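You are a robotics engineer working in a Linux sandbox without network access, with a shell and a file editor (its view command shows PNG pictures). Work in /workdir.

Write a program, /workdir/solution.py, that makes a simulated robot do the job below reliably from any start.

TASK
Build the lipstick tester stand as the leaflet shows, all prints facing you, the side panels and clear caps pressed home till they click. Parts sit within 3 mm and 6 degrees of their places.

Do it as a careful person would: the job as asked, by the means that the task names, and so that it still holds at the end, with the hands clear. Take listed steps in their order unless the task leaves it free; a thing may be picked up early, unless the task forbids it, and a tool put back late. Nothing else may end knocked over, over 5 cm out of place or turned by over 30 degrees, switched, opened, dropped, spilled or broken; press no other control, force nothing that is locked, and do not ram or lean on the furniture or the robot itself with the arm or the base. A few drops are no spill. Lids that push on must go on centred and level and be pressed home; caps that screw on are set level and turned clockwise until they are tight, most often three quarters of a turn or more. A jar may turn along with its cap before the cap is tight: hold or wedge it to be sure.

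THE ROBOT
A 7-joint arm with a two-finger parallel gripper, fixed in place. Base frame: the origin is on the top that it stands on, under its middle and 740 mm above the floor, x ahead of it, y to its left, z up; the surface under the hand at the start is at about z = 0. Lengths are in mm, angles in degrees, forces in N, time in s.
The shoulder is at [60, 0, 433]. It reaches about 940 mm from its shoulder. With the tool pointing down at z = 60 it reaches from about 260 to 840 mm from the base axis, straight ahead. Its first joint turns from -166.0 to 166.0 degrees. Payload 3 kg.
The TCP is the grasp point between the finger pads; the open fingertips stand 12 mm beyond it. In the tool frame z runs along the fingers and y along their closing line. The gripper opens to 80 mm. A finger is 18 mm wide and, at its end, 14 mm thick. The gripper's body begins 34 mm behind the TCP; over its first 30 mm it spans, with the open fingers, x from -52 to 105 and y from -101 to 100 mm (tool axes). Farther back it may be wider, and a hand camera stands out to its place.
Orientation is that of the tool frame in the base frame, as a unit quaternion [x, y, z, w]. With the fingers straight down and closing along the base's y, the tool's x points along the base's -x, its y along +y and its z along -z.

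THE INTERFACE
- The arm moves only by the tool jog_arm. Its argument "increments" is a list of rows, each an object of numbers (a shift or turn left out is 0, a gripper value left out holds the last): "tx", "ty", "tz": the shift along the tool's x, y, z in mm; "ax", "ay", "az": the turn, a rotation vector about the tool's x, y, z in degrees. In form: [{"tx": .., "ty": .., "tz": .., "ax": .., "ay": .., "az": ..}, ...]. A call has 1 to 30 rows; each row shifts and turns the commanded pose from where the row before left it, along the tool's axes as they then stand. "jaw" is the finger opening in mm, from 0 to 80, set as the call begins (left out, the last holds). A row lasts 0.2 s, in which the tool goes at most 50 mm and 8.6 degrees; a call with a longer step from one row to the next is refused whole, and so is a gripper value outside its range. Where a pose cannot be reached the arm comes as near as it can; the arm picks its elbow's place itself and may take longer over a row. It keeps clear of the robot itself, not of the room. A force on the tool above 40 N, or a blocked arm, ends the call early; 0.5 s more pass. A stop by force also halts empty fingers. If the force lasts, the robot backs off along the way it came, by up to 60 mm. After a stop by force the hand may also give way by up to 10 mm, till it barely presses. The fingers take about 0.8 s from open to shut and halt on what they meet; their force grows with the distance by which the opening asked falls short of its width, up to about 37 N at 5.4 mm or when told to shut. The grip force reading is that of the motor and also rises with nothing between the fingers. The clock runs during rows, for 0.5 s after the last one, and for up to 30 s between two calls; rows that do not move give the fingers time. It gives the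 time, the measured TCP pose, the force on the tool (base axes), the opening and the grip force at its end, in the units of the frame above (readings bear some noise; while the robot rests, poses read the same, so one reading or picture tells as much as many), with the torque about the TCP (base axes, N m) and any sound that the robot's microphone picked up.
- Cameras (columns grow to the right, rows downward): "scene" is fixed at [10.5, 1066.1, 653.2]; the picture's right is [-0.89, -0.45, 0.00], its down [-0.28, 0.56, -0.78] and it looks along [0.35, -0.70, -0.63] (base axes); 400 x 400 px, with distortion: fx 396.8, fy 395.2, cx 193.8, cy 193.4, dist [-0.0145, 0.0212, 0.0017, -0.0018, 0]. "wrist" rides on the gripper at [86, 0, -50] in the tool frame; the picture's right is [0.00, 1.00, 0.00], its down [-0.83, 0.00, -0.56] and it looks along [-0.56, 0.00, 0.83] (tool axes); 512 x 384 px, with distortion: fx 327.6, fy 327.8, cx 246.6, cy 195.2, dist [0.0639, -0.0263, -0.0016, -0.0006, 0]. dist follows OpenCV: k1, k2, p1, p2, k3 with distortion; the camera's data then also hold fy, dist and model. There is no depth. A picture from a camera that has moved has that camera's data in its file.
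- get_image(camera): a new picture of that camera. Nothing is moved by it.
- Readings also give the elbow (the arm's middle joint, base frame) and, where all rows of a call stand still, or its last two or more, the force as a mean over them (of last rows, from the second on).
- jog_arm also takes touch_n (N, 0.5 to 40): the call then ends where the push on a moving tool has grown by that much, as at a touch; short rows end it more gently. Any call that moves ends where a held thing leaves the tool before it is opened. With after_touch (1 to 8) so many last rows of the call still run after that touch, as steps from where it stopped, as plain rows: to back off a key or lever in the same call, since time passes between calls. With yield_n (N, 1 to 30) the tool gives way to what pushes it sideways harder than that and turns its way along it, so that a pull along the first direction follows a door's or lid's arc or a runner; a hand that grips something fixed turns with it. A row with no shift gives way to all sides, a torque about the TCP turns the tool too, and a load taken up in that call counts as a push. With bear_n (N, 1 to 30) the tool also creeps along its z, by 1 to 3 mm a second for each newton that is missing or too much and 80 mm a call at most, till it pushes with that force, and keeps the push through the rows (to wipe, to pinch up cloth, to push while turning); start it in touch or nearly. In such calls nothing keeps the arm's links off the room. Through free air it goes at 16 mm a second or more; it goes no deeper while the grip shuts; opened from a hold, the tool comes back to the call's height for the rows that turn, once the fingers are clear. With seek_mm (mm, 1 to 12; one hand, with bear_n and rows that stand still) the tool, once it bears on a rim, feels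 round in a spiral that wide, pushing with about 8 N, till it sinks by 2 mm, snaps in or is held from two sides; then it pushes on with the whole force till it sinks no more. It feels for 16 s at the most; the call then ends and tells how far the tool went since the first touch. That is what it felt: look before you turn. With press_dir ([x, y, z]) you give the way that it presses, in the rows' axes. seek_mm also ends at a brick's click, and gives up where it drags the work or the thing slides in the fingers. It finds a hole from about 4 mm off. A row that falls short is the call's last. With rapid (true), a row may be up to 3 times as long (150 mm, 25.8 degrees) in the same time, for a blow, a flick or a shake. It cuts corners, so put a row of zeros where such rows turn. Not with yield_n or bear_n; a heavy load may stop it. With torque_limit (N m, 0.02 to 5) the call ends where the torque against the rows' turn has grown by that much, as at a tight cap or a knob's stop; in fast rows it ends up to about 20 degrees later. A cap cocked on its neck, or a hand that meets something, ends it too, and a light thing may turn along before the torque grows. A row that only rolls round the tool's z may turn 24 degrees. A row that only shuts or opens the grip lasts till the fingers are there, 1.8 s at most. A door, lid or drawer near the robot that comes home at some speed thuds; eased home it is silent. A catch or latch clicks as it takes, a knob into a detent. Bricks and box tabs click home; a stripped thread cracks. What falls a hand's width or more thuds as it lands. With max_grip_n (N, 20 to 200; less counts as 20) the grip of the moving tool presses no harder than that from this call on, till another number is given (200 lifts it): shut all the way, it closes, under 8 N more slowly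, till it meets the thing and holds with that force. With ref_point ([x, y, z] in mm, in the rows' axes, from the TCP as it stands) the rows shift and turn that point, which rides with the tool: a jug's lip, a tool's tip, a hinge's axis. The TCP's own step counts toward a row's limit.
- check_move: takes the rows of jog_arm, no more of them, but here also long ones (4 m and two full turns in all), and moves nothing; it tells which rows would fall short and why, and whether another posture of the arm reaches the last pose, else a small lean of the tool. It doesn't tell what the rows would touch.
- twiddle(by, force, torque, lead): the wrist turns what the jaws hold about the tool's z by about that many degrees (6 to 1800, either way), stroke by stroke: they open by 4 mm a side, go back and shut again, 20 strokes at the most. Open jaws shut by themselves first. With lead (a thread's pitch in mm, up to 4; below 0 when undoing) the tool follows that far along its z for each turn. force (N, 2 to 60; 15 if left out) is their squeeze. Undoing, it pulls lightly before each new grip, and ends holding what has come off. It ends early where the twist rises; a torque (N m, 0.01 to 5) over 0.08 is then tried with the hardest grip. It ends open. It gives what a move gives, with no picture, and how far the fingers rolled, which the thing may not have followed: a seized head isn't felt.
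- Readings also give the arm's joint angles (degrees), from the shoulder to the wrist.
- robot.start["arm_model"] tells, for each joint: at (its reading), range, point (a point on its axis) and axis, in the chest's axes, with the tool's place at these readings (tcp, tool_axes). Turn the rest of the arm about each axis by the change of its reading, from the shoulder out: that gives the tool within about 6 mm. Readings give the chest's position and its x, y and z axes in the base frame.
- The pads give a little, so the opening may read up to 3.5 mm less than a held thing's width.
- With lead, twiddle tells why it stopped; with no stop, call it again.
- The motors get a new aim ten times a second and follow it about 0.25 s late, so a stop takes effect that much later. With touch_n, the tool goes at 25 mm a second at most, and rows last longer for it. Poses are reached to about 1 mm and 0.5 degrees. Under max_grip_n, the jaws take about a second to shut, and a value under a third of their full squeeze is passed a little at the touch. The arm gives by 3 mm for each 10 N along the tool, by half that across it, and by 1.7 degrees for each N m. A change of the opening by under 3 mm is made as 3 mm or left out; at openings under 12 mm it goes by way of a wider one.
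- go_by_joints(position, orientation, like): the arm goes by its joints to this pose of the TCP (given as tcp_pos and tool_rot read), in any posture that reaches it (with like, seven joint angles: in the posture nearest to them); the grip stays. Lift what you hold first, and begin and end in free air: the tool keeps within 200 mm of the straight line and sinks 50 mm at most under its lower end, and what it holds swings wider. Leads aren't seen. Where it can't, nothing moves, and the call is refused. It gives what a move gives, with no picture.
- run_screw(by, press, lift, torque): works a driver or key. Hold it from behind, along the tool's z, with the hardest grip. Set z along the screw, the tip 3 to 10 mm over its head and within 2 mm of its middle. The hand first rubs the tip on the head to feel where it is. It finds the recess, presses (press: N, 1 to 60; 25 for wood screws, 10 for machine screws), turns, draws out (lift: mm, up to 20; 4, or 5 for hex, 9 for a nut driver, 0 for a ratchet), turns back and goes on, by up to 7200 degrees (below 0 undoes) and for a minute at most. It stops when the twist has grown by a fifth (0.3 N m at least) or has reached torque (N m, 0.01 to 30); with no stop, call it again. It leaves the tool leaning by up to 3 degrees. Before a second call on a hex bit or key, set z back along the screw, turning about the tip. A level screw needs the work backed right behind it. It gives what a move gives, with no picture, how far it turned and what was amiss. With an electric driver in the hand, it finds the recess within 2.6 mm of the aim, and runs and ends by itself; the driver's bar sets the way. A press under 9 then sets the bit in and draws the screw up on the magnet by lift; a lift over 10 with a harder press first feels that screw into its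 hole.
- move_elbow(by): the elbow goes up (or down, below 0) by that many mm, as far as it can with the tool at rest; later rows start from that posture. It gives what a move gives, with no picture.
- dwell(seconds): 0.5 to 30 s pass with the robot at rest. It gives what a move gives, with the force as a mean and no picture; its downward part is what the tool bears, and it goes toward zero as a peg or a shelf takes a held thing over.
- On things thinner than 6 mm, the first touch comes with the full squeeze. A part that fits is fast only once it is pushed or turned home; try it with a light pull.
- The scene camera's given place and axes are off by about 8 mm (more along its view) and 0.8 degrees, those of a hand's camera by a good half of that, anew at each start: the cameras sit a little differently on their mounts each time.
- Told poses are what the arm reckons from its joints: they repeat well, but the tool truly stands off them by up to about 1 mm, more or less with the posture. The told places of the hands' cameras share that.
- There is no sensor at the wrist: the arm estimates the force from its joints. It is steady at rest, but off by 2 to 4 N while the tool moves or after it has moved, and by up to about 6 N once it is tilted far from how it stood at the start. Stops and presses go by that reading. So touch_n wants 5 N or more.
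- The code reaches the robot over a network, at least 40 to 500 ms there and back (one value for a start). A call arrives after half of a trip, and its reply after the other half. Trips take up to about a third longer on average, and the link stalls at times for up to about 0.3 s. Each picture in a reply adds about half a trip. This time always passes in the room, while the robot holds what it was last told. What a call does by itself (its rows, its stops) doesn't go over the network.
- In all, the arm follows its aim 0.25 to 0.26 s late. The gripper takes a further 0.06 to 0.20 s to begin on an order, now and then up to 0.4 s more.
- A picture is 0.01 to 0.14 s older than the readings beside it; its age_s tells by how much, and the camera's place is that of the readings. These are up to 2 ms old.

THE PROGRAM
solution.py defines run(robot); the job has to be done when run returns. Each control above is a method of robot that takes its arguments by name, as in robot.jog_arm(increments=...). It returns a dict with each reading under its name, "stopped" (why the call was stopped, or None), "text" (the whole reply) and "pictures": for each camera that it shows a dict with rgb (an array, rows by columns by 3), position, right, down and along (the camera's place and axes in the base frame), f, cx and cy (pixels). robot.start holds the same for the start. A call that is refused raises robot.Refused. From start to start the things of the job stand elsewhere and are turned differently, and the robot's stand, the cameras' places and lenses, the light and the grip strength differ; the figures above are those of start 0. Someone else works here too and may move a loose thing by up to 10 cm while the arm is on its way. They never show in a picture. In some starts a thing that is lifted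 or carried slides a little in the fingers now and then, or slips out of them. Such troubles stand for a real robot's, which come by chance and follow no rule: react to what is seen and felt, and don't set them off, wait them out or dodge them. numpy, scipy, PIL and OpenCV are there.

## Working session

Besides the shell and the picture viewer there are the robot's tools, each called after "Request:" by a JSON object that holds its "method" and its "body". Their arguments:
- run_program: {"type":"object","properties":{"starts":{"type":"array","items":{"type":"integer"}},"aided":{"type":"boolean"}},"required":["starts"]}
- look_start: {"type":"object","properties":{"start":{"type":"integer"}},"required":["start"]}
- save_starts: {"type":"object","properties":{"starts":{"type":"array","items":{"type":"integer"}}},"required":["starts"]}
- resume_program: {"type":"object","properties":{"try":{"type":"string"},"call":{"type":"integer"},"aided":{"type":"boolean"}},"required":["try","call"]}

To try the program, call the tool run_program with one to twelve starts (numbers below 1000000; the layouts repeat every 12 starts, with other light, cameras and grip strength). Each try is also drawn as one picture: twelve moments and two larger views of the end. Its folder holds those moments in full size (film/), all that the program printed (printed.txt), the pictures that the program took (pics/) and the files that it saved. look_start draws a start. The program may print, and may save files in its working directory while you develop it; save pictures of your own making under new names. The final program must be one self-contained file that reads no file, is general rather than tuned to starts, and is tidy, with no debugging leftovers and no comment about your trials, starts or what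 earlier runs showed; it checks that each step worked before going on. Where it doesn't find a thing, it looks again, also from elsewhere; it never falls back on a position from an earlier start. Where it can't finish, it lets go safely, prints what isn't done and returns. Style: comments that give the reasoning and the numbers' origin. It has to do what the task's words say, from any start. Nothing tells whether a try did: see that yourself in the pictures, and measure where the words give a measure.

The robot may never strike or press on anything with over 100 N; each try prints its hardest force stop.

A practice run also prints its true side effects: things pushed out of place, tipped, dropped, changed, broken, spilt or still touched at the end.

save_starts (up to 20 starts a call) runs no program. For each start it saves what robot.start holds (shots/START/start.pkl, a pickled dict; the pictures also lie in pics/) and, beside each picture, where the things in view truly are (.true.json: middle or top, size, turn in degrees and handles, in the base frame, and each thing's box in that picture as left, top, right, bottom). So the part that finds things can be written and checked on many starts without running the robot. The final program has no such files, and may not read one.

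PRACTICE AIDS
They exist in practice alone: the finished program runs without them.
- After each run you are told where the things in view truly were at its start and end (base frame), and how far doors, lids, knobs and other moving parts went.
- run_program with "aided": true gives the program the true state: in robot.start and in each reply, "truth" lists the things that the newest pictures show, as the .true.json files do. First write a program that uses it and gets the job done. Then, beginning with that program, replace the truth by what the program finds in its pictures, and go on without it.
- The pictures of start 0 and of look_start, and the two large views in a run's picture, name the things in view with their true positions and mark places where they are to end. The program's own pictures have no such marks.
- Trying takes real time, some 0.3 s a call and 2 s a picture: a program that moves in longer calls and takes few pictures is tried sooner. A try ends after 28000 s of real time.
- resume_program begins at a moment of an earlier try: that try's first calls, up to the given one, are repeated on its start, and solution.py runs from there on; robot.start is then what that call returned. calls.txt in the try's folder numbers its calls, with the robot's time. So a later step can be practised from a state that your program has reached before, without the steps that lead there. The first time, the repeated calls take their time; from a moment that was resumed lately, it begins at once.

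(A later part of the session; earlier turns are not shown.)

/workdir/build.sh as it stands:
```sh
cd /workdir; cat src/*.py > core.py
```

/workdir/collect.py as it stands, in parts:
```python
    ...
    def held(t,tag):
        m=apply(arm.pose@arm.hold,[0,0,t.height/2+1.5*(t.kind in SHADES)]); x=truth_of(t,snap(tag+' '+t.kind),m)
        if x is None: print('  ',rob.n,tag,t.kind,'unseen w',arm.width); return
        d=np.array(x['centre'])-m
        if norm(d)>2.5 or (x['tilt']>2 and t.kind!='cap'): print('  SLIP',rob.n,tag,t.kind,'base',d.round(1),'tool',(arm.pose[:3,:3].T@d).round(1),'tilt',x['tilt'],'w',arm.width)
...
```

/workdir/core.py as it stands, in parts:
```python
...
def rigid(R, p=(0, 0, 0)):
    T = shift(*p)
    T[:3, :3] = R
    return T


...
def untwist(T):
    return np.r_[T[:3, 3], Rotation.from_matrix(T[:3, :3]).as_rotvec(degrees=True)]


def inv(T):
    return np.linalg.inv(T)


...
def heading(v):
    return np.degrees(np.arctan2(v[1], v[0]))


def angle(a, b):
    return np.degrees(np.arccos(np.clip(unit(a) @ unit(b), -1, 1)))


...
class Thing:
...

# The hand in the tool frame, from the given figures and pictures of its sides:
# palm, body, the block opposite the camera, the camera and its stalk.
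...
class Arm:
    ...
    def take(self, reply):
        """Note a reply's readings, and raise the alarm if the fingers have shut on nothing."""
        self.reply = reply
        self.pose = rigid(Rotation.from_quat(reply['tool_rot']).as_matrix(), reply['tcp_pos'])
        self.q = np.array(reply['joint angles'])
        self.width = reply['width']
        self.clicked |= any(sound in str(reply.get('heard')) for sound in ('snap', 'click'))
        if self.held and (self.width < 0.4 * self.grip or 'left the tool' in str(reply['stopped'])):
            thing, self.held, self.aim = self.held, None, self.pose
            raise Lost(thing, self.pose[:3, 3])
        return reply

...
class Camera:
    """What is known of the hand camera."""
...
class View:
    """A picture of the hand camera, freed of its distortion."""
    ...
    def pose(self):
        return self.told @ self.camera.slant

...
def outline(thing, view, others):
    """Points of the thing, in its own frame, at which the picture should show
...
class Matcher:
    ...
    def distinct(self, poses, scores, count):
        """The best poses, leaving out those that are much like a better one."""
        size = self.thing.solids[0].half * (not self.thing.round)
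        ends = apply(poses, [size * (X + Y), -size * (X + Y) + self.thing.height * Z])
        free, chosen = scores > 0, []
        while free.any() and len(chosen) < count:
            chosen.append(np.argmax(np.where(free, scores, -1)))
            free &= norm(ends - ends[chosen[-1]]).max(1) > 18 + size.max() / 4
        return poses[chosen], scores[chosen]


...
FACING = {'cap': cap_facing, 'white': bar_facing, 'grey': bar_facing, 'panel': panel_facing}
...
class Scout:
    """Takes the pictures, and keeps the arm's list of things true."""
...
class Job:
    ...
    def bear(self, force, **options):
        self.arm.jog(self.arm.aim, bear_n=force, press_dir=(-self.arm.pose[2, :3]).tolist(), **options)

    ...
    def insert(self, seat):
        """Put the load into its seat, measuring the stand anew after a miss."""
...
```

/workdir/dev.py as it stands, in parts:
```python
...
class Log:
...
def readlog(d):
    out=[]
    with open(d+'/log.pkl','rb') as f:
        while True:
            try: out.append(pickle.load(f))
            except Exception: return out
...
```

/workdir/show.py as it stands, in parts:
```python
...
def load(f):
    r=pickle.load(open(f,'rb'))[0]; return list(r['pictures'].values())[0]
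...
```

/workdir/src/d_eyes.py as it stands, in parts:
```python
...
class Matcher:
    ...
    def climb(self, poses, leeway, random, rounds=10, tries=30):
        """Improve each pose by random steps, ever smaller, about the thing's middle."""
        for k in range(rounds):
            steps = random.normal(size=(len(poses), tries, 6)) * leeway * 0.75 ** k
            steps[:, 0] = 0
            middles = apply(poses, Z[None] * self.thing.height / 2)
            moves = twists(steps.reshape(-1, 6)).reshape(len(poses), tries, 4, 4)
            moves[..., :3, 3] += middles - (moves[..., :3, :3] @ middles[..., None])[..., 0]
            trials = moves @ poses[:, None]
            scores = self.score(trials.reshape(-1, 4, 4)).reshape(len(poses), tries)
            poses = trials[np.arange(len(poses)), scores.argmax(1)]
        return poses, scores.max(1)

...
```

```bash
cd /workdir && cat src/f_job.py; cat dev.py
```

```text
# ------------------------------------------------------------------- the job

# pose: in the plinth's frame; depth: from the rim to home; rise: where the way in begins.
Seat = namedtuple('Seat', 'kind pose depth rise')
# The leaflet's steps, with the places measured on the plinth, panels and bars.
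# The white bar goes first, as the grey one would be in the hand's way.
HOLES = [shift(x - 28.5, y, z) for y, z in ((16.5, 74.5), (-39.5, 38.5)) for x in (-54, 0, 54)]
LIPSTICKS = [Seat(shade, hole, 13.5, 35) for shade, hole in zip(SHADES, HOLES)]
STEPS = [
    [Seat('panel', shift(x, -11.5, 8), 12, 35) for x in (-123.5, 66.5)],
    [Seat('white', shift(-28.5, -39.5, 34), 22, 45)],
    [Seat('grey', shift(-28.5, 16.5, 70), 22, 45)],
    LIPSTICKS[:3],
    LIPSTICKS[3:],
    [Seat('cap', raised(hole, 35.5), 21, 55) for hole in HOLES],
    [Seat('pot', shift(111.5, -26.5, 10), 10, 30)],
    [Seat('card', shift(-28.5, 60, 6), 14, 34)],
]


class Job:
    def __init__(self, robot):
        self.arm = Arm(robot)
        self.scout = Scout(self.arm)
        self.planner = Planner(self.arm, self.scout)
        self.last_seen = {}  # for each kind, where to look first for a lost one
        self.origin = None  # where the held thing was taken from

    def loose(self, kind=None):
        return [t for t in self.arm.things if t.kind in KIT and t.kind != 'tray' and not t.seat
                and kind in (None, t.kind)]

    def fitted(self, seat):
        return next((t for t in self.arm.things if t.seat is seat), None)

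    def pose_of(self, seat):
        return self.scout.plinth.pose @ seat.pose

    def hosts(self, seat):
        """The lipstick that a cap goes over, which is no obstacle to the fingers round the cap."""
        return [t for t in self.arm.things if seat.kind == 'cap' and t.seat and t.kind in SHADES
                and norm(t.seat.pose[:2, 3] - seat.pose[:2, 3]) < 1]

    # ---- single moves

    def pick(self, thing, grasp, stance, views):
        """Go near, measure the thing once more, and take it."""
        arm, before = self.arm, thing.pose
        arm.jaws(stance.opening)
        arm.travel(stance.start, stance.q)
        view = self.scout.snap()
        if self.scout.refine(thing, [view]) < FOUND or norm(thing.middle() - Thing(thing.kind, before).middle()) > 7:
            thing.pose = before
            raise Lost(thing)
        if thing.askew or thing.kind == 'card':  # one view can't tell a lean
            self.scout.refine(thing, views + [view])
        correction = thing.pose @ inv(before)
        goal = correction @ stance.pose
        arm.line(goal @ shift(z=-45))
        arm.jog(goal, step=5, touch_n=9)
        if not arm.is_at(goal, 2.5):
            arm.line(arm.pose @ shift(z=-45))
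            raise Trouble('the fingers met something')
        arm.jaws(0, max_grip_n=20 if thing.kind == 'cap' else 200)
        if not grasp.width - 3.5 < arm.width < grasp.width + 1.5 or arm.width < 1:
            arm.jaws(stance.opening)
            arm.line(goal @ shift(z=-45))
            raise Lost(thing)
        arm.held, arm.hold, arm.grip, self.origin = thing, inv(grasp.pose), arm.width, goal @ inv(grasp.pose)
        arm.line(raised(goal, 20), step=15)

    def gauge(self, view):
        """See if the load has slid in the fingers, as it does downwards. Gives how far."""
        arm, thing = self.arm, self.arm.held
        expected, trials = arm.pose @ arm.hold, []
        for slide in (0, 5, 11, 18, 26):
            thing.pose = raised(expected, -slide)
            share = fit(thing, [view], arm.obstacles(), [3, 0, 3, 0, 3, 0], arm.pose[:3, :3])
            trials.append((share * (0.85 if slide else 1), thing.pose))
        share, thing.pose = max(trials, key=lambda trial: trial[0])
        ends = np.array([0 * Z, thing.solids[0].half * (X + Y) * (not thing.round) + thing.height * Z])
        slid = norm(apply(thing.pose, ends) - apply(expected, ends)).min()
        lean = angle(thing.pose[:3, 2], expected[:3, 2])
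        if share < 0.25 or (slid < 2.5 and lean < 4):  # less than one view can tell
            return False
        arm.hold = inv(arm.pose) @ thing.pose
        return True

    def hover(self, target, rise, but=()):
        """Carry the load to above its target. Gives the stance, and a picture from there."""
        arm = self.arm
        for _ in range(3):
            grasp = Grasp(inv(arm.hold), arm.grip, 0)
            stance = self.planner.stances(arm.held, [target], [grasp], rise, but)[0][0]
            if stance.pose is None:
                raise Trouble('there is no room to set it down')
            arm.travel(stance.start, stance.q)
            view = self.scout.snap()
            if not self.gauge(view):
                return stance, view
        raise Trouble('it keeps sliding in the fingers')

    def bear(self, force, **options):
        self.arm.jog(self.arm.aim, bear_n=force, press_dir=(-self.arm.pose[2, :3]).tolist(), **options)

    def feel_in(self, goal, depth):
        """Lower the load till it touches, then ease it in: first by a push,
        which the chamfers guide, then by a spiral. Gives how high it stays."""
        arm = self.arm
        arm.jog(raised(goal, -3), step=2.5, touch_n=5)
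        for options in (dict(still=8), dict(still=2, seek_mm=3)):
            if 2.5 < (arm.pose - goal)[2, 3] < depth + 3:
                self.bear(12, **options)
        return (arm.pose - goal)[2, 3]

    def let_go(self, pose, opening, rise):
        arm = self.arm
        thing, arm.held = arm.held, None
        thing.pose = pose
        arm.jaws(opening)
        arm.line(raised(arm.pose, rise))

    def set_down(self, rest):
        stance, _ = self.hover(rest, 35)
        self.feel_in(stance.pose, 22 if self.arm.held.kind in ('panel', 'card') else -3)  # those go into the rack
        self.arm.held.margin = 1.0
        self.let_go(rest, stance.opening, 35)

    def stand_is_there(self, view):
        """False if the picture shows the stand's place, but not its edges there."""
        found = []
        for thing in self.arm.things:
            if thing is self.scout.plinth or (thing.seat and thing.kind != 'cap'):
                points, *edges = outline(thing, view, self.arm.things)
                if len(points):
                    offsets, trust = find_edges(view, *edges, 4)
                    depths = norm(apply(thing.pose, points) - view.eye())
                    found += list(trust * (np.abs(offsets) * depths / view.focal[0] < 2))
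        return len(found) < 60 or np.mean(found) > 0.15

    def insert(self, seat):
        """Put the load into its seat, measuring the stand anew after a miss."""
        arm, thing = self.arm, self.arm.held
        for attempt in range(3):
            stance, view = self.hover(self.pose_of(seat), seat.rise, self.hosts(seat))
            if attempt or self.stand_is_there(view):
                arm.clicked = False
                gap = self.feel_in(stance.pose, seat.depth)
                # A load that is well inside at two tries, but not home, has slid a little in the fingers.
                if gap < (seat.depth / 2 if attempt else 3 + 1.5 * (seat.kind == 'cap')):
                    for force in (25, 33):
                        if seat.kind == 'panel' and not (arm.clicked and force > 25):
                            self.bear(force, still=8)
                    thing.seat, thing.home = seat, arm.clicked or seat.kind not in ('panel', 'cap')
                    self.let_go(self.pose_of(seat), stance.opening, seat.rise)
                    return
                arm.line(stance.start, step=10)
            thing.pose = arm.pose @ arm.hold
            self.gauge(self.scout.check_stand())
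        raise Trouble('it does not go in')

    def press(self, thing):
        """Press a part home with the shut fingertips, till it clicks."""
        arm = self.arm
        top = apply(thing.pose, [0, 12, 62] if thing.kind == 'panel' else [0, 0, thing.height])
        tools = np.array([shift(*top + tip_depth(lean) * Z) @ hand_down(yaw, lean)
                          for lean in (0, 10, -10) for yaw in range(0, 360, 15)])
        q, cost = arm.kin.postures(raised(tools, 20))
        room = arm.hand_room(tools, 0, [thing, *self.hosts(thing.seat)])
        cost += np.where(room > 2, -room / 10, np.inf) + 3 * (tools[:, 2, 2] > -0.999) + np.abs(q - arm.q).max(1) / 90
        k = np.argmin(cost)
        if not np.isfinite(cost[k]):
            raise Trouble('there is no room to press')
        arm.travel(raised(tools[k], 35))
        arm.jaws(0, max_grip_n=20)
        arm.clicked = False
        arm.jog(raised(tools[k], -3), step=2.5, touch_n=5)
        gap = (arm.pose - tools[k])[2, 3]
        for force in (22, 32):  # caps click at 14 to 18 N
            if not arm.clicked and arm.reply['stopped'] is not None and gap < 22 or force > 22 and not arm.clicked:
                self.bear(force, still=8)
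        gap = (arm.pose - tools[k])[2, 3]
        arm.line(raised(tools[k], 35))
        thing.home = arm.clicked
        if not arm.clicked and abs(gap) > 3:
            raise Lost(thing)

    def verify(self, thing):
        """See that a part sits in its seat."""
        views = []
        for _ in range(2):
            views.append(self.scout.check_stand(thing))
            seen = Thing(thing.kind, thing.pose)
            share = fit(seen, views[-1:], self.arm.obstacles([thing]), *self.scout.leeway(seen))
            if share > FOUND and norm(seen.middle() - thing.middle()) < (6 if thing.kind == 'card' else 3):
                return
        raise Lost(thing)

    # ---- whole parts

    def move_aside(self, thing):
        """Move a round part to a free place in front of the stand."""
        seat = next(s for step in STEPS for s in step if s.kind == thing.kind and not self.fitted(s))
        views = self.scout.inspect(thing)
        grasp, stance, rest = self.planner.plan(thing, self.pose_of(seat), seat.rise, self.hosts(seat), -np.inf)
        self.pick(thing, grasp, stance, views)
        self.set_down(rest)

    def clear_back(self):
        """Move forward now the parts that the stand will later bar the hand from."""
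        arm = self.arm
        for thing in [t for t in self.loose() if t.round]:
            rank = next(i for i, step in enumerate(STEPS) if any(s.kind == thing.kind for s in step))
            earlier = [s for step in STEPS[:rank + 1] for s in step]
            gone = [t for t in self.loose() if any(s.kind == t.kind for s in earlier)]
            built = [Thing(s.kind, self.pose_of(s), 2) for s in earlier if s.kind != thing.kind or s.kind == 'cap']
            if min(t.distance(thing.middle()) for t in built) > 170:
                continue
            free = self.planner.ease(thing, gone)
            arm.things += built
            barred = self.planner.ease(thing, gone)
            del arm.things[-len(built):]
            if barred > max(free + 4, 14):
                self.attempt(self.move_aside, thing)

    def make_room(self, thing):
        """Move a neighbour that keeps the hand from a part."""
        near = [t for t in self.loose() if t.round and t is not thing and thing.distance(t.middle()) < 140]
        near.sort(key=lambda t: (self.planner.ease(thing, [t]), thing.distance(t.middle())))
        return any(self.attempt(self.move_aside, other) for other in near[:3])

    def mount(self, seat):
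        """Bring one part to its seat, if need be by way of the table, and make it fast."""
        thing = self.fitted(seat)
        if not thing:
            thing = min(self.loose(seat.kind), key=lambda t: (t.mishaps, norm(t.middle())), default=None)
            thing = thing or self.scout.find_again(seat.kind, self.last_seen.pop(seat.kind, []))
            thing.mishaps += 1
            for limit in (9, 25, np.inf):
                views = self.scout.inspect(thing)
                target = self.pose_of(seat)
                try:
                    grasp, stance, rest = self.planner.plan(thing, target, seat.rise, self.hosts(seat), limit)
                except NoWay:
                    if thing.mishaps > 1:
                        self.make_room(thing)
                    raise
                self.pick(thing, grasp, stance, views)
                if rest is target:
                    break
                self.set_down(rest)
            self.insert(seat)
        if not thing.home:
            self.press(thing)
        if seat.kind != 'cap' or not thing.home:
            self.verify(thing)

    def attempt(self, action, *arguments):
        """Do something; if it goes wrong, get the hand free and note what is lost. Gives if it worked."""
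        arm = self.arm
        try:
            action(*arguments)
            return True
        except Lost as lost:
            print(f'{lost.thing.kind}: not where it should be')
            arm.things.remove(lost.thing)
            self.last_seen[lost.thing.kind] = lost.places
        except (Trouble, arm.robot.Refused) as trouble:
            print(f'{action.__name__}: {trouble}')
            if arm.held and action != self.set_down and not self.attempt(self.set_down, self.origin) and arm.held:
                self.attempt(self.give_up_load)
        return False

    def give_up_load(self):
        """Lower the load on to whatever is under it, and open."""
        arm, thing = self.arm, self.arm.held
        arm.jog(raised(arm.pose, 15 - arm.pose[2, 3]), step=5, touch_n=6)
        self.let_go(arm.pose @ arm.hold, arm.grip + 12, 40)
        raise Lost(thing)

    def build(self):
        """Gives the seats that stay empty."""
        self.scout.survey()
        self.clear_back()
        for step in STEPS:
            todo = list(step)
            for _ in range(6):
                todo = [seat for seat in todo if not self.attempt(self.mount, seat)]
            if todo:
                break
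        return [seat for step in STEPS for seat in step if not (self.fitted(seat) and self.fitted(seat).home)]


def run(robot):
    job = Job(robot)
    try:
        left = job.build()
        print('Not done: ' + ', '.join(seat.kind for seat in left) if left else 'The stand is built.')
    except (Trouble, robot.Refused) as trouble:
        print(f'Not done: the whole stand, as {trouble}')
    job.attempt(job.scout.check_stand)
# development helpers: logging proxy and truth
import pickle,time,json
class Log:
    def __init__(s,robot,verbose=True):
        s._r=robot; s.start=robot.start; s.Refused=robot.Refused; s.n=0; s.verbose=verbose; s.last=robot.start; s.f=open('log.pkl','wb'); s.t0=time.time(); s.tag=''
        pickle.dump((0,'start',{},robot.start,''),s.f)
    def __getattr__(s,name):
        def call(**k):
            try: r=getattr(s._r,name)(**k)
            except s.Refused as e:
                print('REFUSED',name,s.last['tcp_pos'],s.last['joint angles'],{a:[round(x,1) for x in b] for a,b in k.items() if a in('position','like')},e); raise
            s.n+=1; pickle.dump((s.n,name,k,r,s.tag),s.f); s.f.flush()
            if 'tcp_pos' in r: s.last=r
            if 'leant' in r['text']: print('LEANT',s.n,[a for a in r if 'leant' in a])
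            if r.get('truth'): s.truth=r['truth']
            return r
        return call
def readlog(d):
    out=[]
    with open(d+'/log.pkl','rb') as f:
        while True:
            try: out.append(pickle.load(f))
            except Exception: return out
KIND={'lipstick stand plinth':'plinth','white tier bar':'white','grey tier bar':'grey','header card':'card','applicator pot':'pot','stepped side panel':'panel','clear lipstick cap':'cap','lipstick rack':'tray'}
def kind_of(t): return KIND.get(t['name'],t['name'].split()[0])
def truth_pose(t):
    from core import shift,turn
    c=t['centre']
    if t['tilt']<20: return shift(c[0],c[1],t['foot_top_z'][0])@turn('z',t['yaw'])
    return shift(*c)@turn('z',t['yaw'])@turn('y',t['tilt'])@shift(z=-t['size'][2]/2)
def start_truth(n):
    T={}
    for c in('scene','wrist'):
        for t in json.load(open(f'/workdir/shots/{n%12}/pics/000_{c}.true.json'))['things']: T[(t['name'],tuple(t['centre']))]=t
    return list(T.values())
```

```bash
cd /workdir && python - <<'E'
import re
p='src/d_eyes.py'; s=open(p).read()
s=s.replace("        return poses[chosen], scores[chosen]","        return poses[chosen]")
open(p,'w').write(s)
p='src/f_job.py'; s=open(p).read()
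s=s.replace("""                    for force in (25, 33):
                        if seat.kind == 'panel' and not (arm.clicked and force > 25):
                            self.bear(force, still=8)
""","""                    if seat.kind == 'panel':
                        self.press_till_click((25, 33))
""")
s=s.replace("""        for force in (22, 32):  # caps click at 14 to 18 N
            if not arm.clicked and arm.reply['stopped'] is not None and gap < 22 or force > 22 and not arm.clicked:
                self.bear(force, still=8)
""","""        if arm.reply['stopped'] and gap < thing.seat.depth:
            self.press_till_click((22, 32))
""")
s=s.replace("""    def feel_in(self, goal, depth):""","""    def press_till_click(self, forces):
        \"\"\"Caps click at 14 to 18 N and panels under 25 N; the force reading may be 4 N off.\"\"\"
        for force in forces:
            if not self.arm.clicked:
                self.bear(force, still=8)

    def feel_in(self, goal, depth):""")
open(p,'w').write(s)
E
cat > trace.py <<'E'
# development tracing of core's methods
import core,time,traceback,numpy as np,pickle,functools,sys
from core import *
import dev
D={'depth':0,'robot':None,'job':None,'t0':time.process_time()}
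def ps(T):
    if abs(T[2,2])>0.9: return '(%.1f %.1f %.1f y%.1f%s)'%(*T[:3,3],heading(T[:,0]),'' if T[2,2]>0.9995 else ' t%.1f'%angle(T[:3,2],Z))
    return '(%.1f %.1f %.1f top>%.0f t%.0f)'%(*T[:3,3],heading(T[:,2]),angle(T[:3,2],Z))
def fmt(a):
    if isinstance(a,Thing): return a.kind+ps(a.pose)
    if isinstance(a,Seat): return 'seat:%s(%.0f,%.0f)'%(a.kind,*a.pose[:2,3])
    if isinstance(a,Grasp): return 'grasp(%.0f %.0f %.0f lean%.0f c%.1f)'%(*a.pose[:3,3],angle(a.pose[:3,2],-Z),a.cost)
    if isinstance(a,Stance): return 'stance(c%.1f o%s)'%(a.cost,a.opening)
    if isinstance(a,View): return 'V%d'%getattr(a,'n',-1)
    if isinstance(a,np.ndarray): return ps(a) if a.shape==(4,4) else (str(a.round(1).tolist()) if a.size<8 else 'arr')
    if isinstance(a,(list,tuple)): return '['+' '.join(fmt(x) for x in a[:6])+']'
    if isinstance(a,(float,np.floating)): return '%.2f'%a
    return str(a)[:40]
def say(*a):
    r=D['robot']; print('%4d %5.0f %4.0f'%(r.n,r.last['time'],time.process_time()-D['t0']),' '*D['depth']+' '.join(a),file=D['out'],flush=True)
def wrap(cls,name,enter=False):
    f=getattr(cls,name)
    @functools.wraps(f)
    def g(*a,**k):
        args=' '.join(fmt(x) for x in (a[1:] if isinstance(cls,type) else a[:2]))
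        if enter: say('>',name,args); D['depth']+=1
        try: r=f(*a,**k)
        except Exception as e:
            if enter: D['depth']-=1
            say('!',name,type(e).__name__,str(e)); raise
        if enter: D['depth']-=1
        else: say(name,args,'->',fmt(r),*( ['now',fmt(a[1])] if name in('refine','calibrate') else ['now',fmt(a[0])] if name=='fit' else []))
        return r
    setattr(cls,name,g)
def install(robot,out):
    D['robot']=robot; D['out']=out
    if D.get('done'): return
    D['done']=1
    snap=Scout.snap
    def s(self):
        v=snap(self); v.n=D['robot'].n
        if D.get('states') is not None:
            pickle.dump((v.n,[(t.kind,t.pose) for t in self.arm.things if t is not self.arm.held],self.camera.slant,self.camera.wood,self.arm.width,(self.arm.held.kind,self.arm.pose@self.arm.hold) if self.arm.held else None),D['states']); D['states'].flush()
        return v
    Scout.snap=s
    for n in 'survey find_plinth overview inspect check_stand find_again'.split(): wrap(Scout,n,True)
    for n in 'search calibrate refine'.split(): wrap(Scout,n)
    for n in 'mount pick insert press verify move_aside clear_back make_room set_down give_up_load'.split(): wrap(Job,n,True)
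    for n in 'gauge feel_in stand_is_there'.split(): wrap(Job,n)
    wrap(Planner,'plan')
    for k,f in list(FACING.items()):
        def g(t,v,o,f=f):
            r=f(t,v,o); say('facing',fmt(t),fmt(v),fmt(float(r))); return r
        FACING[k]=g
    fit0=core.fit
    def fit1(t,views,*a,**k):
        r=fit0(t,views,*a,**k)
        if sys._getframe(1).f_code.co_name in('gauge','verify'):
            j=D['job']; ref=j.arm.pose@j.arm.hold if j.arm.held is t else None
            say(' fit',fmt(t),fmt(r),*(['d',fmt(untwist(inv(ref)@t.pose))] if ref is not None else []))
        return r
    core.fit=fit1
    init=Job.__init__
    def i(self,r): init(self,r); D['job']=self
    Job.__init__=i
def run(robot):
    r=dev.Log(robot); D['states']=open('states.pkl','wb'); install(r,open('trace.txt','w'))
    try: core.run(r)
    except Exception: traceback.print_exc(file=sys.stdout); traceback.print_exc(file=D['out'])
    print('calls',r.n,'time',r.last['time'],'cpu',round(time.process_time()-D['t0']))
    j=D['job']
    if j.scout.plinth: print('plinth',ps(j.scout.plinth.pose))
E
mv trace.py tracer.py
cat > solution.py <<'E'
import sys
sys.path.insert(0,'/workdir')
from tracer import run
E
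cat > replay.py <<'E'
# replay a logged run offline
import sys,dev,tracer,core,traceback
class End(BaseException): pass
class Replay:
    class Refused(Exception): pass
    def __init__(s,d,stop=10**9):
        s.log=dev.readlog(d); s.start=s.log[0][3]; s.n=0; s.last=s.start; s.stop=stop
    def __getattr__(s,name):
        def call(**k):
            if s.n+1>=len(s.log) or s.n>=s.stop: raise End('log ends')
            e=s.log[s.n+1]
            if e[1]!=name: 
                if name=='go_by_joints': raise s.Refused('replay')
                raise End('diverged at %d: %s vs %s'%(s.n+1,name,e[1]))
            if name=='go_by_joints' and max(abs(a-b) for a,b in zip(k['like'],e[2]['like']))>1: raise s.Refused('replay')
            s.n+=1
            if 'tcp_pos' in e[3]: s.last=e[3]
            return e[3]
        return call
def go(d,stop=10**9,out=sys.stdout):
    r=Replay(d,stop); tracer.install(r,out)
    try: core.run(r)
    except End as e: print(e)
    return tracer.D['job']
if __name__=='__main__': go(sys.argv[1],int(sys.argv[2]) if len(sys.argv)>2 else 10**9)
E
sh build.sh; python -c "import tracer"
```

```text
(no output)
```

Request:
{"method": "run_program", "body": {"starts": [0]}}

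```text
start 0: the program ran to its end; ended at 3 s after 3 calls; force stops 0; side effects: none; picture: runs/021_start0/film.png
truly, at the start (base frame, mm): lipstick stand plinth middle [381.0, 347.0, 10.0], turned -90.0 degrees; white tier bar middle [198.0, 327.0, 9.0], turned -88.0 degrees; ruby tester lipstick middle [164.0, 555.0, 38.0], turned 131.0 degrees; coral tester lipstick middle [135.0, 652.0, 38.0], turned 151.0 degrees; peony tester lipstick middle [482.0, 523.0, 38.0], turned -24.0 degrees; grey tier bar middle [255.0, 350.0, 9.0], turned -90.0 degrees; violet tester lipstick middle [76.0, 707.0, 38.0], turned 88.0 degrees; cocoa tester lipstick middle [434.0, 535.0, 38.0], turned 35.0 degrees; sand tester lipstick middle [280.0, 711.0, 38.0], turned -133.0 degrees; header card middle [383.0, 53.0, 104.0], turned -91.0 degrees; applicator pot middle [141.0, 489.0, 27.0], turned 25.0 degrees; stepped side panel middle [277.0, 96.0, 58.0], turned -91.0 degrees; stepped side panel middle [275.0, 16.0, 58.0], turned -91.0 degrees; clear lipstick cap middle [130.0, 401.0, 11.0], turned 172.0 degrees; clear lipstick cap middle [482.0, 402.0, 11.0], turned -71.0 degrees; clear lipstick cap middle [534.0, 572.0, 11.0], turned -161.0 degrees
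truly, at the end (base frame, mm): lipstick stand plinth middle [381.0, 347.0, 10.0], turned -90.0 degrees; white tier bar middle [198.0, 327.0, 9.0], turned -88.0 degrees; ruby tester lipstick middle [164.0, 555.0, 38.0], turned 131.0 degrees; coral tester lipstick middle [135.0, 652.0, 38.0], turned 151.0 degrees; peony tester lipstick middle [482.0, 523.0, 38.0], turned -24.0 degrees; grey tier bar middle [255.0, 350.0, 9.0], turned -90.0 degrees; violet tester lipstick middle [76.0, 707.0, 38.0], turned 88.0 degrees; cocoa tester lipstick middle [434.0, 535.0, 38.0], turned 35.0 degrees; sand tester lipstick middle [280.0, 711.0, 38.0], turned -133.0 degrees; header card middle [383.0, 53.0, 104.0], turned -91.0 degrees; applicator pot middle [141.0, 489.0, 27.0], turned 25.0 degrees; stepped side panel middle [277.0, 96.0, 58.0], turned -91.0 degrees; stepped side panel middle [275.0, 16.0, 58.0], turned -91.0 degrees; clear lipstick cap middle [130.0, 401.0, 11.0], turned 172.0 degrees; clear lipstick cap middle [482.0, 402.0, 11.0], turned -71.0 degrees; clear lipstick cap middle [534.0, 572.0, 11.0], turned -161.0 degrees
Traceback (most recent call last):
  File "/workdir/tracer.py", line 68, in run
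    try: core.run(r)
         ~~~~~~~~^^^
  File "/workdir/core.py", line 1683, in run
    left = job.build()
  File "/workdir/core.py", line 1669, in build
    self.scout.survey()
    ~~~~~~~~~~~~~~~~~^^
  File "/workdir/tracer.py", line 27, in g
    try: r=f(*a,**k)
           ~^^^^^^^^
  File "/workdir/core.py", line 1253, in survey
    self.plinth, views = self.find_plinth()
                         ~~~~~~~~~~~~~~~~^^
  File "/workdir/tracer.py", line 27, in g
    try: r=f(*a,**k)
           ~^^^^^^^^
  File "/workdir/core.py", line 1229, in find_plinth
    plinth, _ = self.search('plinth', views[-3:], self.rests('plinth', False))
                ~~~~~~~~~~~^^^^^^^^^^^^^^^^^^^^^^^^^^^^^^^^^^^^^^^^^^^^^^^^^^^
  File "/workdir/tracer.py", line 27, in g
    try: r=f(*a,**k)
           ~^^^^^^^^
  File "/workdir/core.py", line 1204, in search
    poses = possible(matcher.climb(poses, np.array([step, step, step * askew, 20 * askew, 20 * askew, 20]),
  File "/workdir/core.py", line 1191, in possible
    middles = apply(poses, Z[None] * matcher.thing.height / 2)[:, 0]
              ~~~~~^^^^^^^^^^^^^^^^^^^^^^^^^^^^^^^^^^^^^^^^^^^
  File "/workdir/core.py", line 64, in apply
    moved = np.asarray(points) @ np.swapaxes(T[..., :3, :3], -1, -2)
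                                             ~^^^^^^^^^^^^^
TypeError: tuple indices must be integers or slices, not tuple
calls 3 time 2.7 cpu 1
```

```bash
cd /workdir && sed -i 's/        return poses, scores.max(1)/        return poses/' src/d_eyes.py && sh build.sh && python replay.py runs/021_start0
```

```text
   0     0    0 > survey 
   0     0    0  > find_plinth 
   3     3    1   search plinth [V3] arr -> [plinth(388.5 329.1 0.0 y-90.0) 0.28]
log ends
```

Request:
{"method": "run_program", "body": {"starts": [0]}}

```text
start 0: the program ran to its end; ended at 88 s after 62 calls; force stops 0; side effects: none; picture: runs/022_start0/film.png
truly, at the start (base frame, mm): lipstick stand plinth middle [381.0, 347.0, 10.0], turned -90.0 degrees; white tier bar middle [198.0, 327.0, 9.0], turned -88.0 degrees; ruby tester lipstick middle [164.0, 555.0, 38.0], turned 131.0 degrees; coral tester lipstick middle [135.0, 652.0, 38.0], turned 151.0 degrees; peony tester lipstick middle [482.0, 523.0, 38.0], turned -24.0 degrees; grey tier bar middle [255.0, 350.0, 9.0], turned -90.0 degrees; violet tester lipstick middle [76.0, 707.0, 38.0], turned 88.0 degrees; cocoa tester lipstick middle [434.0, 535.0, 38.0], turned 35.0 degrees; sand tester lipstick middle [280.0, 711.0, 38.0], turned -133.0 degrees; header card middle [383.0, 53.0, 104.0], turned -91.0 degrees; applicator pot middle [141.0, 489.0, 27.0], turned 25.0 degrees; stepped side panel middle [277.0, 96.0, 58.0], turned -91.0 degrees; stepped side panel middle [275.0, 16.0, 58.0], turned -91.0 degrees; clear lipstick cap middle [130.0, 401.0, 11.0], turned 172.0 degrees; clear lipstick cap middle [482.0, 402.0, 11.0], turned -71.0 degrees; clear lipstick cap middle [534.0, 572.0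, 11.0], turned -161.0 degrees
truly, at the end (base frame, mm): lipstick stand plinth middle [381.0, 347.0, 10.0], turned -90.0 degrees; white tier bar middle [198.0, 327.0, 9.0], turned -88.0 degrees; ruby tester lipstick middle [164.0, 555.0, 38.0], turned 131.0 degrees; coral tester lipstick middle [135.0, 652.0, 38.0], turned 151.0 degrees; peony tester lipstick middle [482.0, 523.0, 38.0], turned -24.0 degrees; grey tier bar middle [255.0, 350.0, 9.0], turned -90.0 degrees; violet tester lipstick middle [76.0, 707.0, 38.0], turned 88.0 degrees; cocoa tester lipstick middle [434.0, 535.0, 38.0], turned 35.0 degrees; sand tester lipstick middle [280.0, 711.0, 38.0], turned -133.0 degrees; header card middle [383.0, 53.0, 104.0], turned -91.0 degrees; applicator pot middle [141.0, 489.0, 27.0], turned 25.0 degrees; stepped side panel middle [277.0, 96.0, 58.0], turned -91.0 degrees; stepped side panel middle [275.0, 16.0, 58.0], turned -91.0 degrees; clear lipstick cap middle [130.0, 401.0, 11.0], turned 172.0 degrees; clear lipstick cap middle [482.0, 402.0, 11.0], turned -71.0 degrees; clear lipstick cap middle [534.0, 572.0, 11.0], turned -161.0 degrees
Not done: the whole stand, as the plinth is not to be seen
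Traceback (most recent call last):
  File "/workdir/tracer.py", line 68, in run
    try: core.run(r)
         ~~~~~~~~^^^
  File "/workdir/core.py", line 1687, in run
    job.attempt(job.scout.check_stand)
    ~~~~~~~~~~~^^^^^^^^^^^^^^^^^^^^^^^
  File "/workdir/core.py", line 1648, in attempt
    action(*arguments)
    ~~~~~~^^^^^^^^^^^^
  File "/workdir/tracer.py", line 27, in g
    try: r=f(*a,**k)
           ~^^^^^^^^
  File "/workdir/core.py", line 1365, in check_stand
    front = heading(-plinth.pose[:, 1])
                     ^^^^^^^^^^^
AttributeError: 'NoneType' object has no attribute 'pose'
calls 62 time 88.3 cpu 14
```

```bash
cd /workdir && cat runs/022_start0/trace.txt | head -40; cat show.py; cat > ov.py <<'E'
# overlay the program's beliefs on logged pictures: ov.py DIR n n n ...
import sys,pickle,cv2,numpy as np,dev,core
from core import *
def states(d):
    S={}
    with open(d+'/states.pkl','rb') as f:
        while True:
            try: s=pickle.load(f); S[s[0]]=s
            except Exception: return S
def view_of(L,S,n,m=None):
    st=L[0][3]; cam=Camera(st['pictures']['wrist'],rigid(Rotation.from_quat(st['tool_rot']).as_matrix(),st['tcp_pos']))
    s=S[m or n]; cam.slant=s[2]; cam.wood=s[3]
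    return View(L[n][3]['pictures']['wrist'],cam,S[n][4])
def draw(v,things,sc=1):
    im=cv2.resize(v.rgb.astype(np.uint8),None,fx=sc,fy=sc,interpolation=cv2.INTER_CUBIC)
    for t in things:
        if t.coloured:
            p=outline(t,v,[o for o in things if o.kind not in('unseen','goods','sign','easel')])[1]
            for x,y in ((p+0.5)*sc-0.5).round().astype(int): cv2.circle(im,(int(x),int(y)),0 if sc<2 else 1,(0,255,0),-1)
    return im
def grid(ims,cols):
    while len(ims)%cols: ims.append(ims[0]*0)
    return np.vstack([np.hstack(ims[i:i+cols]) for i in range(0,len(ims),cols)])
if __name__=='__main__':
    d=sys.argv[1]; L=dev.readlog(d); S=states(d); ims=[]; a=sys.argv[2:]
    sc=2 if len(a)<3 else 1
    for x in a:
        raw=x.endswith('r'); x=x.rstrip('r')
        n=int(x.split(':')[0]); m=int(x.split(':')[1]) if ':' in x else n
        m=min(k for k in S if k>=m) if m<=max(S) else max(S)
        v=view_of(L,S,n,m); T=[Thing(k,p) for k,p in S[m][1]]+([Thing(*S[n][5])] if S[n][5] else [])
        im=draw(v,[] if raw else T,sc); cv2.putText(im,str(n),(4,16),0,0.6,(255,0,0),2); ims.append(im)
    cv2.imwrite('v/ov.png',grid(ims,min(3,len(ims)) if len(ims)!=4 else 2)[...,::-1])
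E
python ov.py runs/022_start0 3r $(grep -o 'V[0-9]*' runs/022_start0/trace.txt | tr -d V | uniq | sort -nu | sed -n 2,6p | sed 's/$/r/')
```

```text
   0     0    0 > survey 
   0     0    0  > find_plinth 
   3     3    1   search plinth [V3] arr -> [plinth(388.5 348.4 0.0 y90.0) 0.31]
   5     5    1   search plinth [V5] arr -> [plinth(384.3 348.3 0.0 y89.8) 0.56]
   5     5    1   calibrate plinth(384.3 348.3 0.0 y89.8) [V3 V5] -> 0.00 now plinth(384.3 348.3 0.0 y89.8)
   7     7    2   search plinth [V3 V7] arr -> [plinth(386.3 349.2 0.0 y89.9) 0.31]
  11    12    2   search plinth [V11] arr -> [plinth(381.9 349.7 0.0 y90.1) 0.43]
  11    12    2   calibrate plinth(381.9 349.7 0.0 y90.1) [V7 V11] -> 0.00 now plinth(381.9 349.7 0.0 y90.1)
  14    17    3   search plinth [V3 V7 V14] arr -> [plinth(386.7 348.8 0.0 y90.1) 0.30]
  17    21    4   search plinth [V17] arr -> [plinth(384.6 348.9 0.0 y89.9) 0.55]
  17    21    4   calibrate plinth(384.6 348.9 0.0 y89.9) [V14 V17] -> 0.00 now plinth(384.6 348.9 0.0 y89.9)
  21    28    5   search plinth [V7 V14 V21] arr -> [plinth(384.6 349.6 0.0 y90.4) 0.32]
  25    34    5   search plinth [V25] arr -> [plinth(380.0 344.5 0.0 y-89.1) 0.41]
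  25    34    5   calibrate plinth(380.0 344.5 0.0 y-89.1) [V21 V25] -> 0.00 now plinth(380.0 344.5 0.0 y-89.1)
  29    41    7   search plinth [V14 V21 V29] arr -> [plinth(263.1 -415.8 0.0 y-89.9) 0.34]
  32    45    7   search plinth [V32] arr -> [plinth(256.5 -424.0 0.0 y89.9) 0.36]
  32    45    7   calibrate plinth(256.5 -424.0 0.0 y89.9) [V29 V32] -> 0.00 now plinth(256.5 -424.0 0.0 y89.9)
  37    54    8   search plinth [V21 V29 V37] arr -> [plinth(384.0 353.2 0.0 y-90.0) 0.47]
  40    57    9   search plinth [V40] arr -> [plinth(384.9 351.9 0.0 y90.0) 0.55]
  40    57    9   calibrate plinth(384.9 351.9 0.0 y90.0) [V37 V40] -> 0.00 now plinth(384.9 351.9 0.0 y90.0)
  43    60   10   search plinth [V29 V37 V43] arr -> [plinth(384.3 349.5 0.0 y90.0) 0.36]
  46    64   10   search plinth [V46] arr -> [plinth(381.9 349.1 0.0 y-90.2) 0.46]
  46    64   10   calibrate plinth(381.9 349.1 0.0 y-90.2) [V43 V46] -> 0.00 now plinth(381.9 349.1 0.0 y-90.2)
  50    70   11   search plinth [V37 V43 V50] arr -> [plinth(384.3 349.5 0.0 y90.0) 0.36]
  54    76   12   search plinth [V54] arr -> [plinth(379.3 352.7 0.0 y-90.1) 0.46]
  54    76   12   calibrate plinth(379.3 352.7 0.0 y-90.1) [V50 V54] -> 0.00 now plinth(379.3 352.7 0.0 y-90.1)
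  60    85   13   search plinth [V43 V50 V60] arr -> [plinth(241.3 -425.7 0.0 y-90.2) 0.40]
  62    88   14   search plinth [V62] arr -> [plinth(255.8 -421.0 0.0 y-90.3) 0.33]
  62    88   14   calibrate plinth(255.8 -421.0 0.0 y-90.3) [V60 V62] -> 0.00 now plinth(255.8 -421.0 0.0 y-90.3)
  62    88   14  ! find_plinth Trouble the plinth is not to be seen
  62    88   14 ! survey Trouble the plinth is not to be seen
  62    88   14 > check_stand 
  62    88   14 ! check_stand AttributeError 'NoneType' object has no attribute 'pose'
Traceback (most recent call last):
  File "/workdir/tracer.py", line 68, in run
    try: core.run(r)
         ~~~~~~~~^^^
  File "/workdir/core.py", line 1687, in run
    job.attempt(job.scout.check_stand)
    ~~~~~~~~~~~^^^^^^^^^^^^^^^^^^^^^^^
import cv2,numpy as np,pickle,sys
def load(f):
    r=pickle.load(open(f,'rb'))[0]; return list(r['pictures'].values())[0]
def grid(ims,cols,out,s=1,gamma=1):
    ims=[cv2.resize(i,None,fx=s,fy=s,interpolation=cv2.INTER_CUBIC) for i in ims]
    h=max(i.shape[0] for i in ims);w=max(i.shape[1] for i in ims)
    ims=[cv2.copyMakeBorder(i,0,h-i.shape[0],0,w-i.shape[1],cv2.BORDER_CONSTANT) for i in ims]
    while len(ims)%cols: ims.append(ims[0]*0)
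    g=np.vstack([np.hstack(ims[i:i+cols]) for i in range(0,len(ims),cols)])
    if gamma!=1: g=(255*(g/255.)**gamma).astype(np.uint8)
    cv2.imwrite(out,g)
if __name__=='__main__':
    d,out,cols,s=sys.argv[1:5]
    grid([np.ascontiguousarray(load(f'{d}/{n}.pkl')['rgb'][:,:,::-1]) for n in sys.argv[5:]],int(cols),out,float(s),0.75)
```

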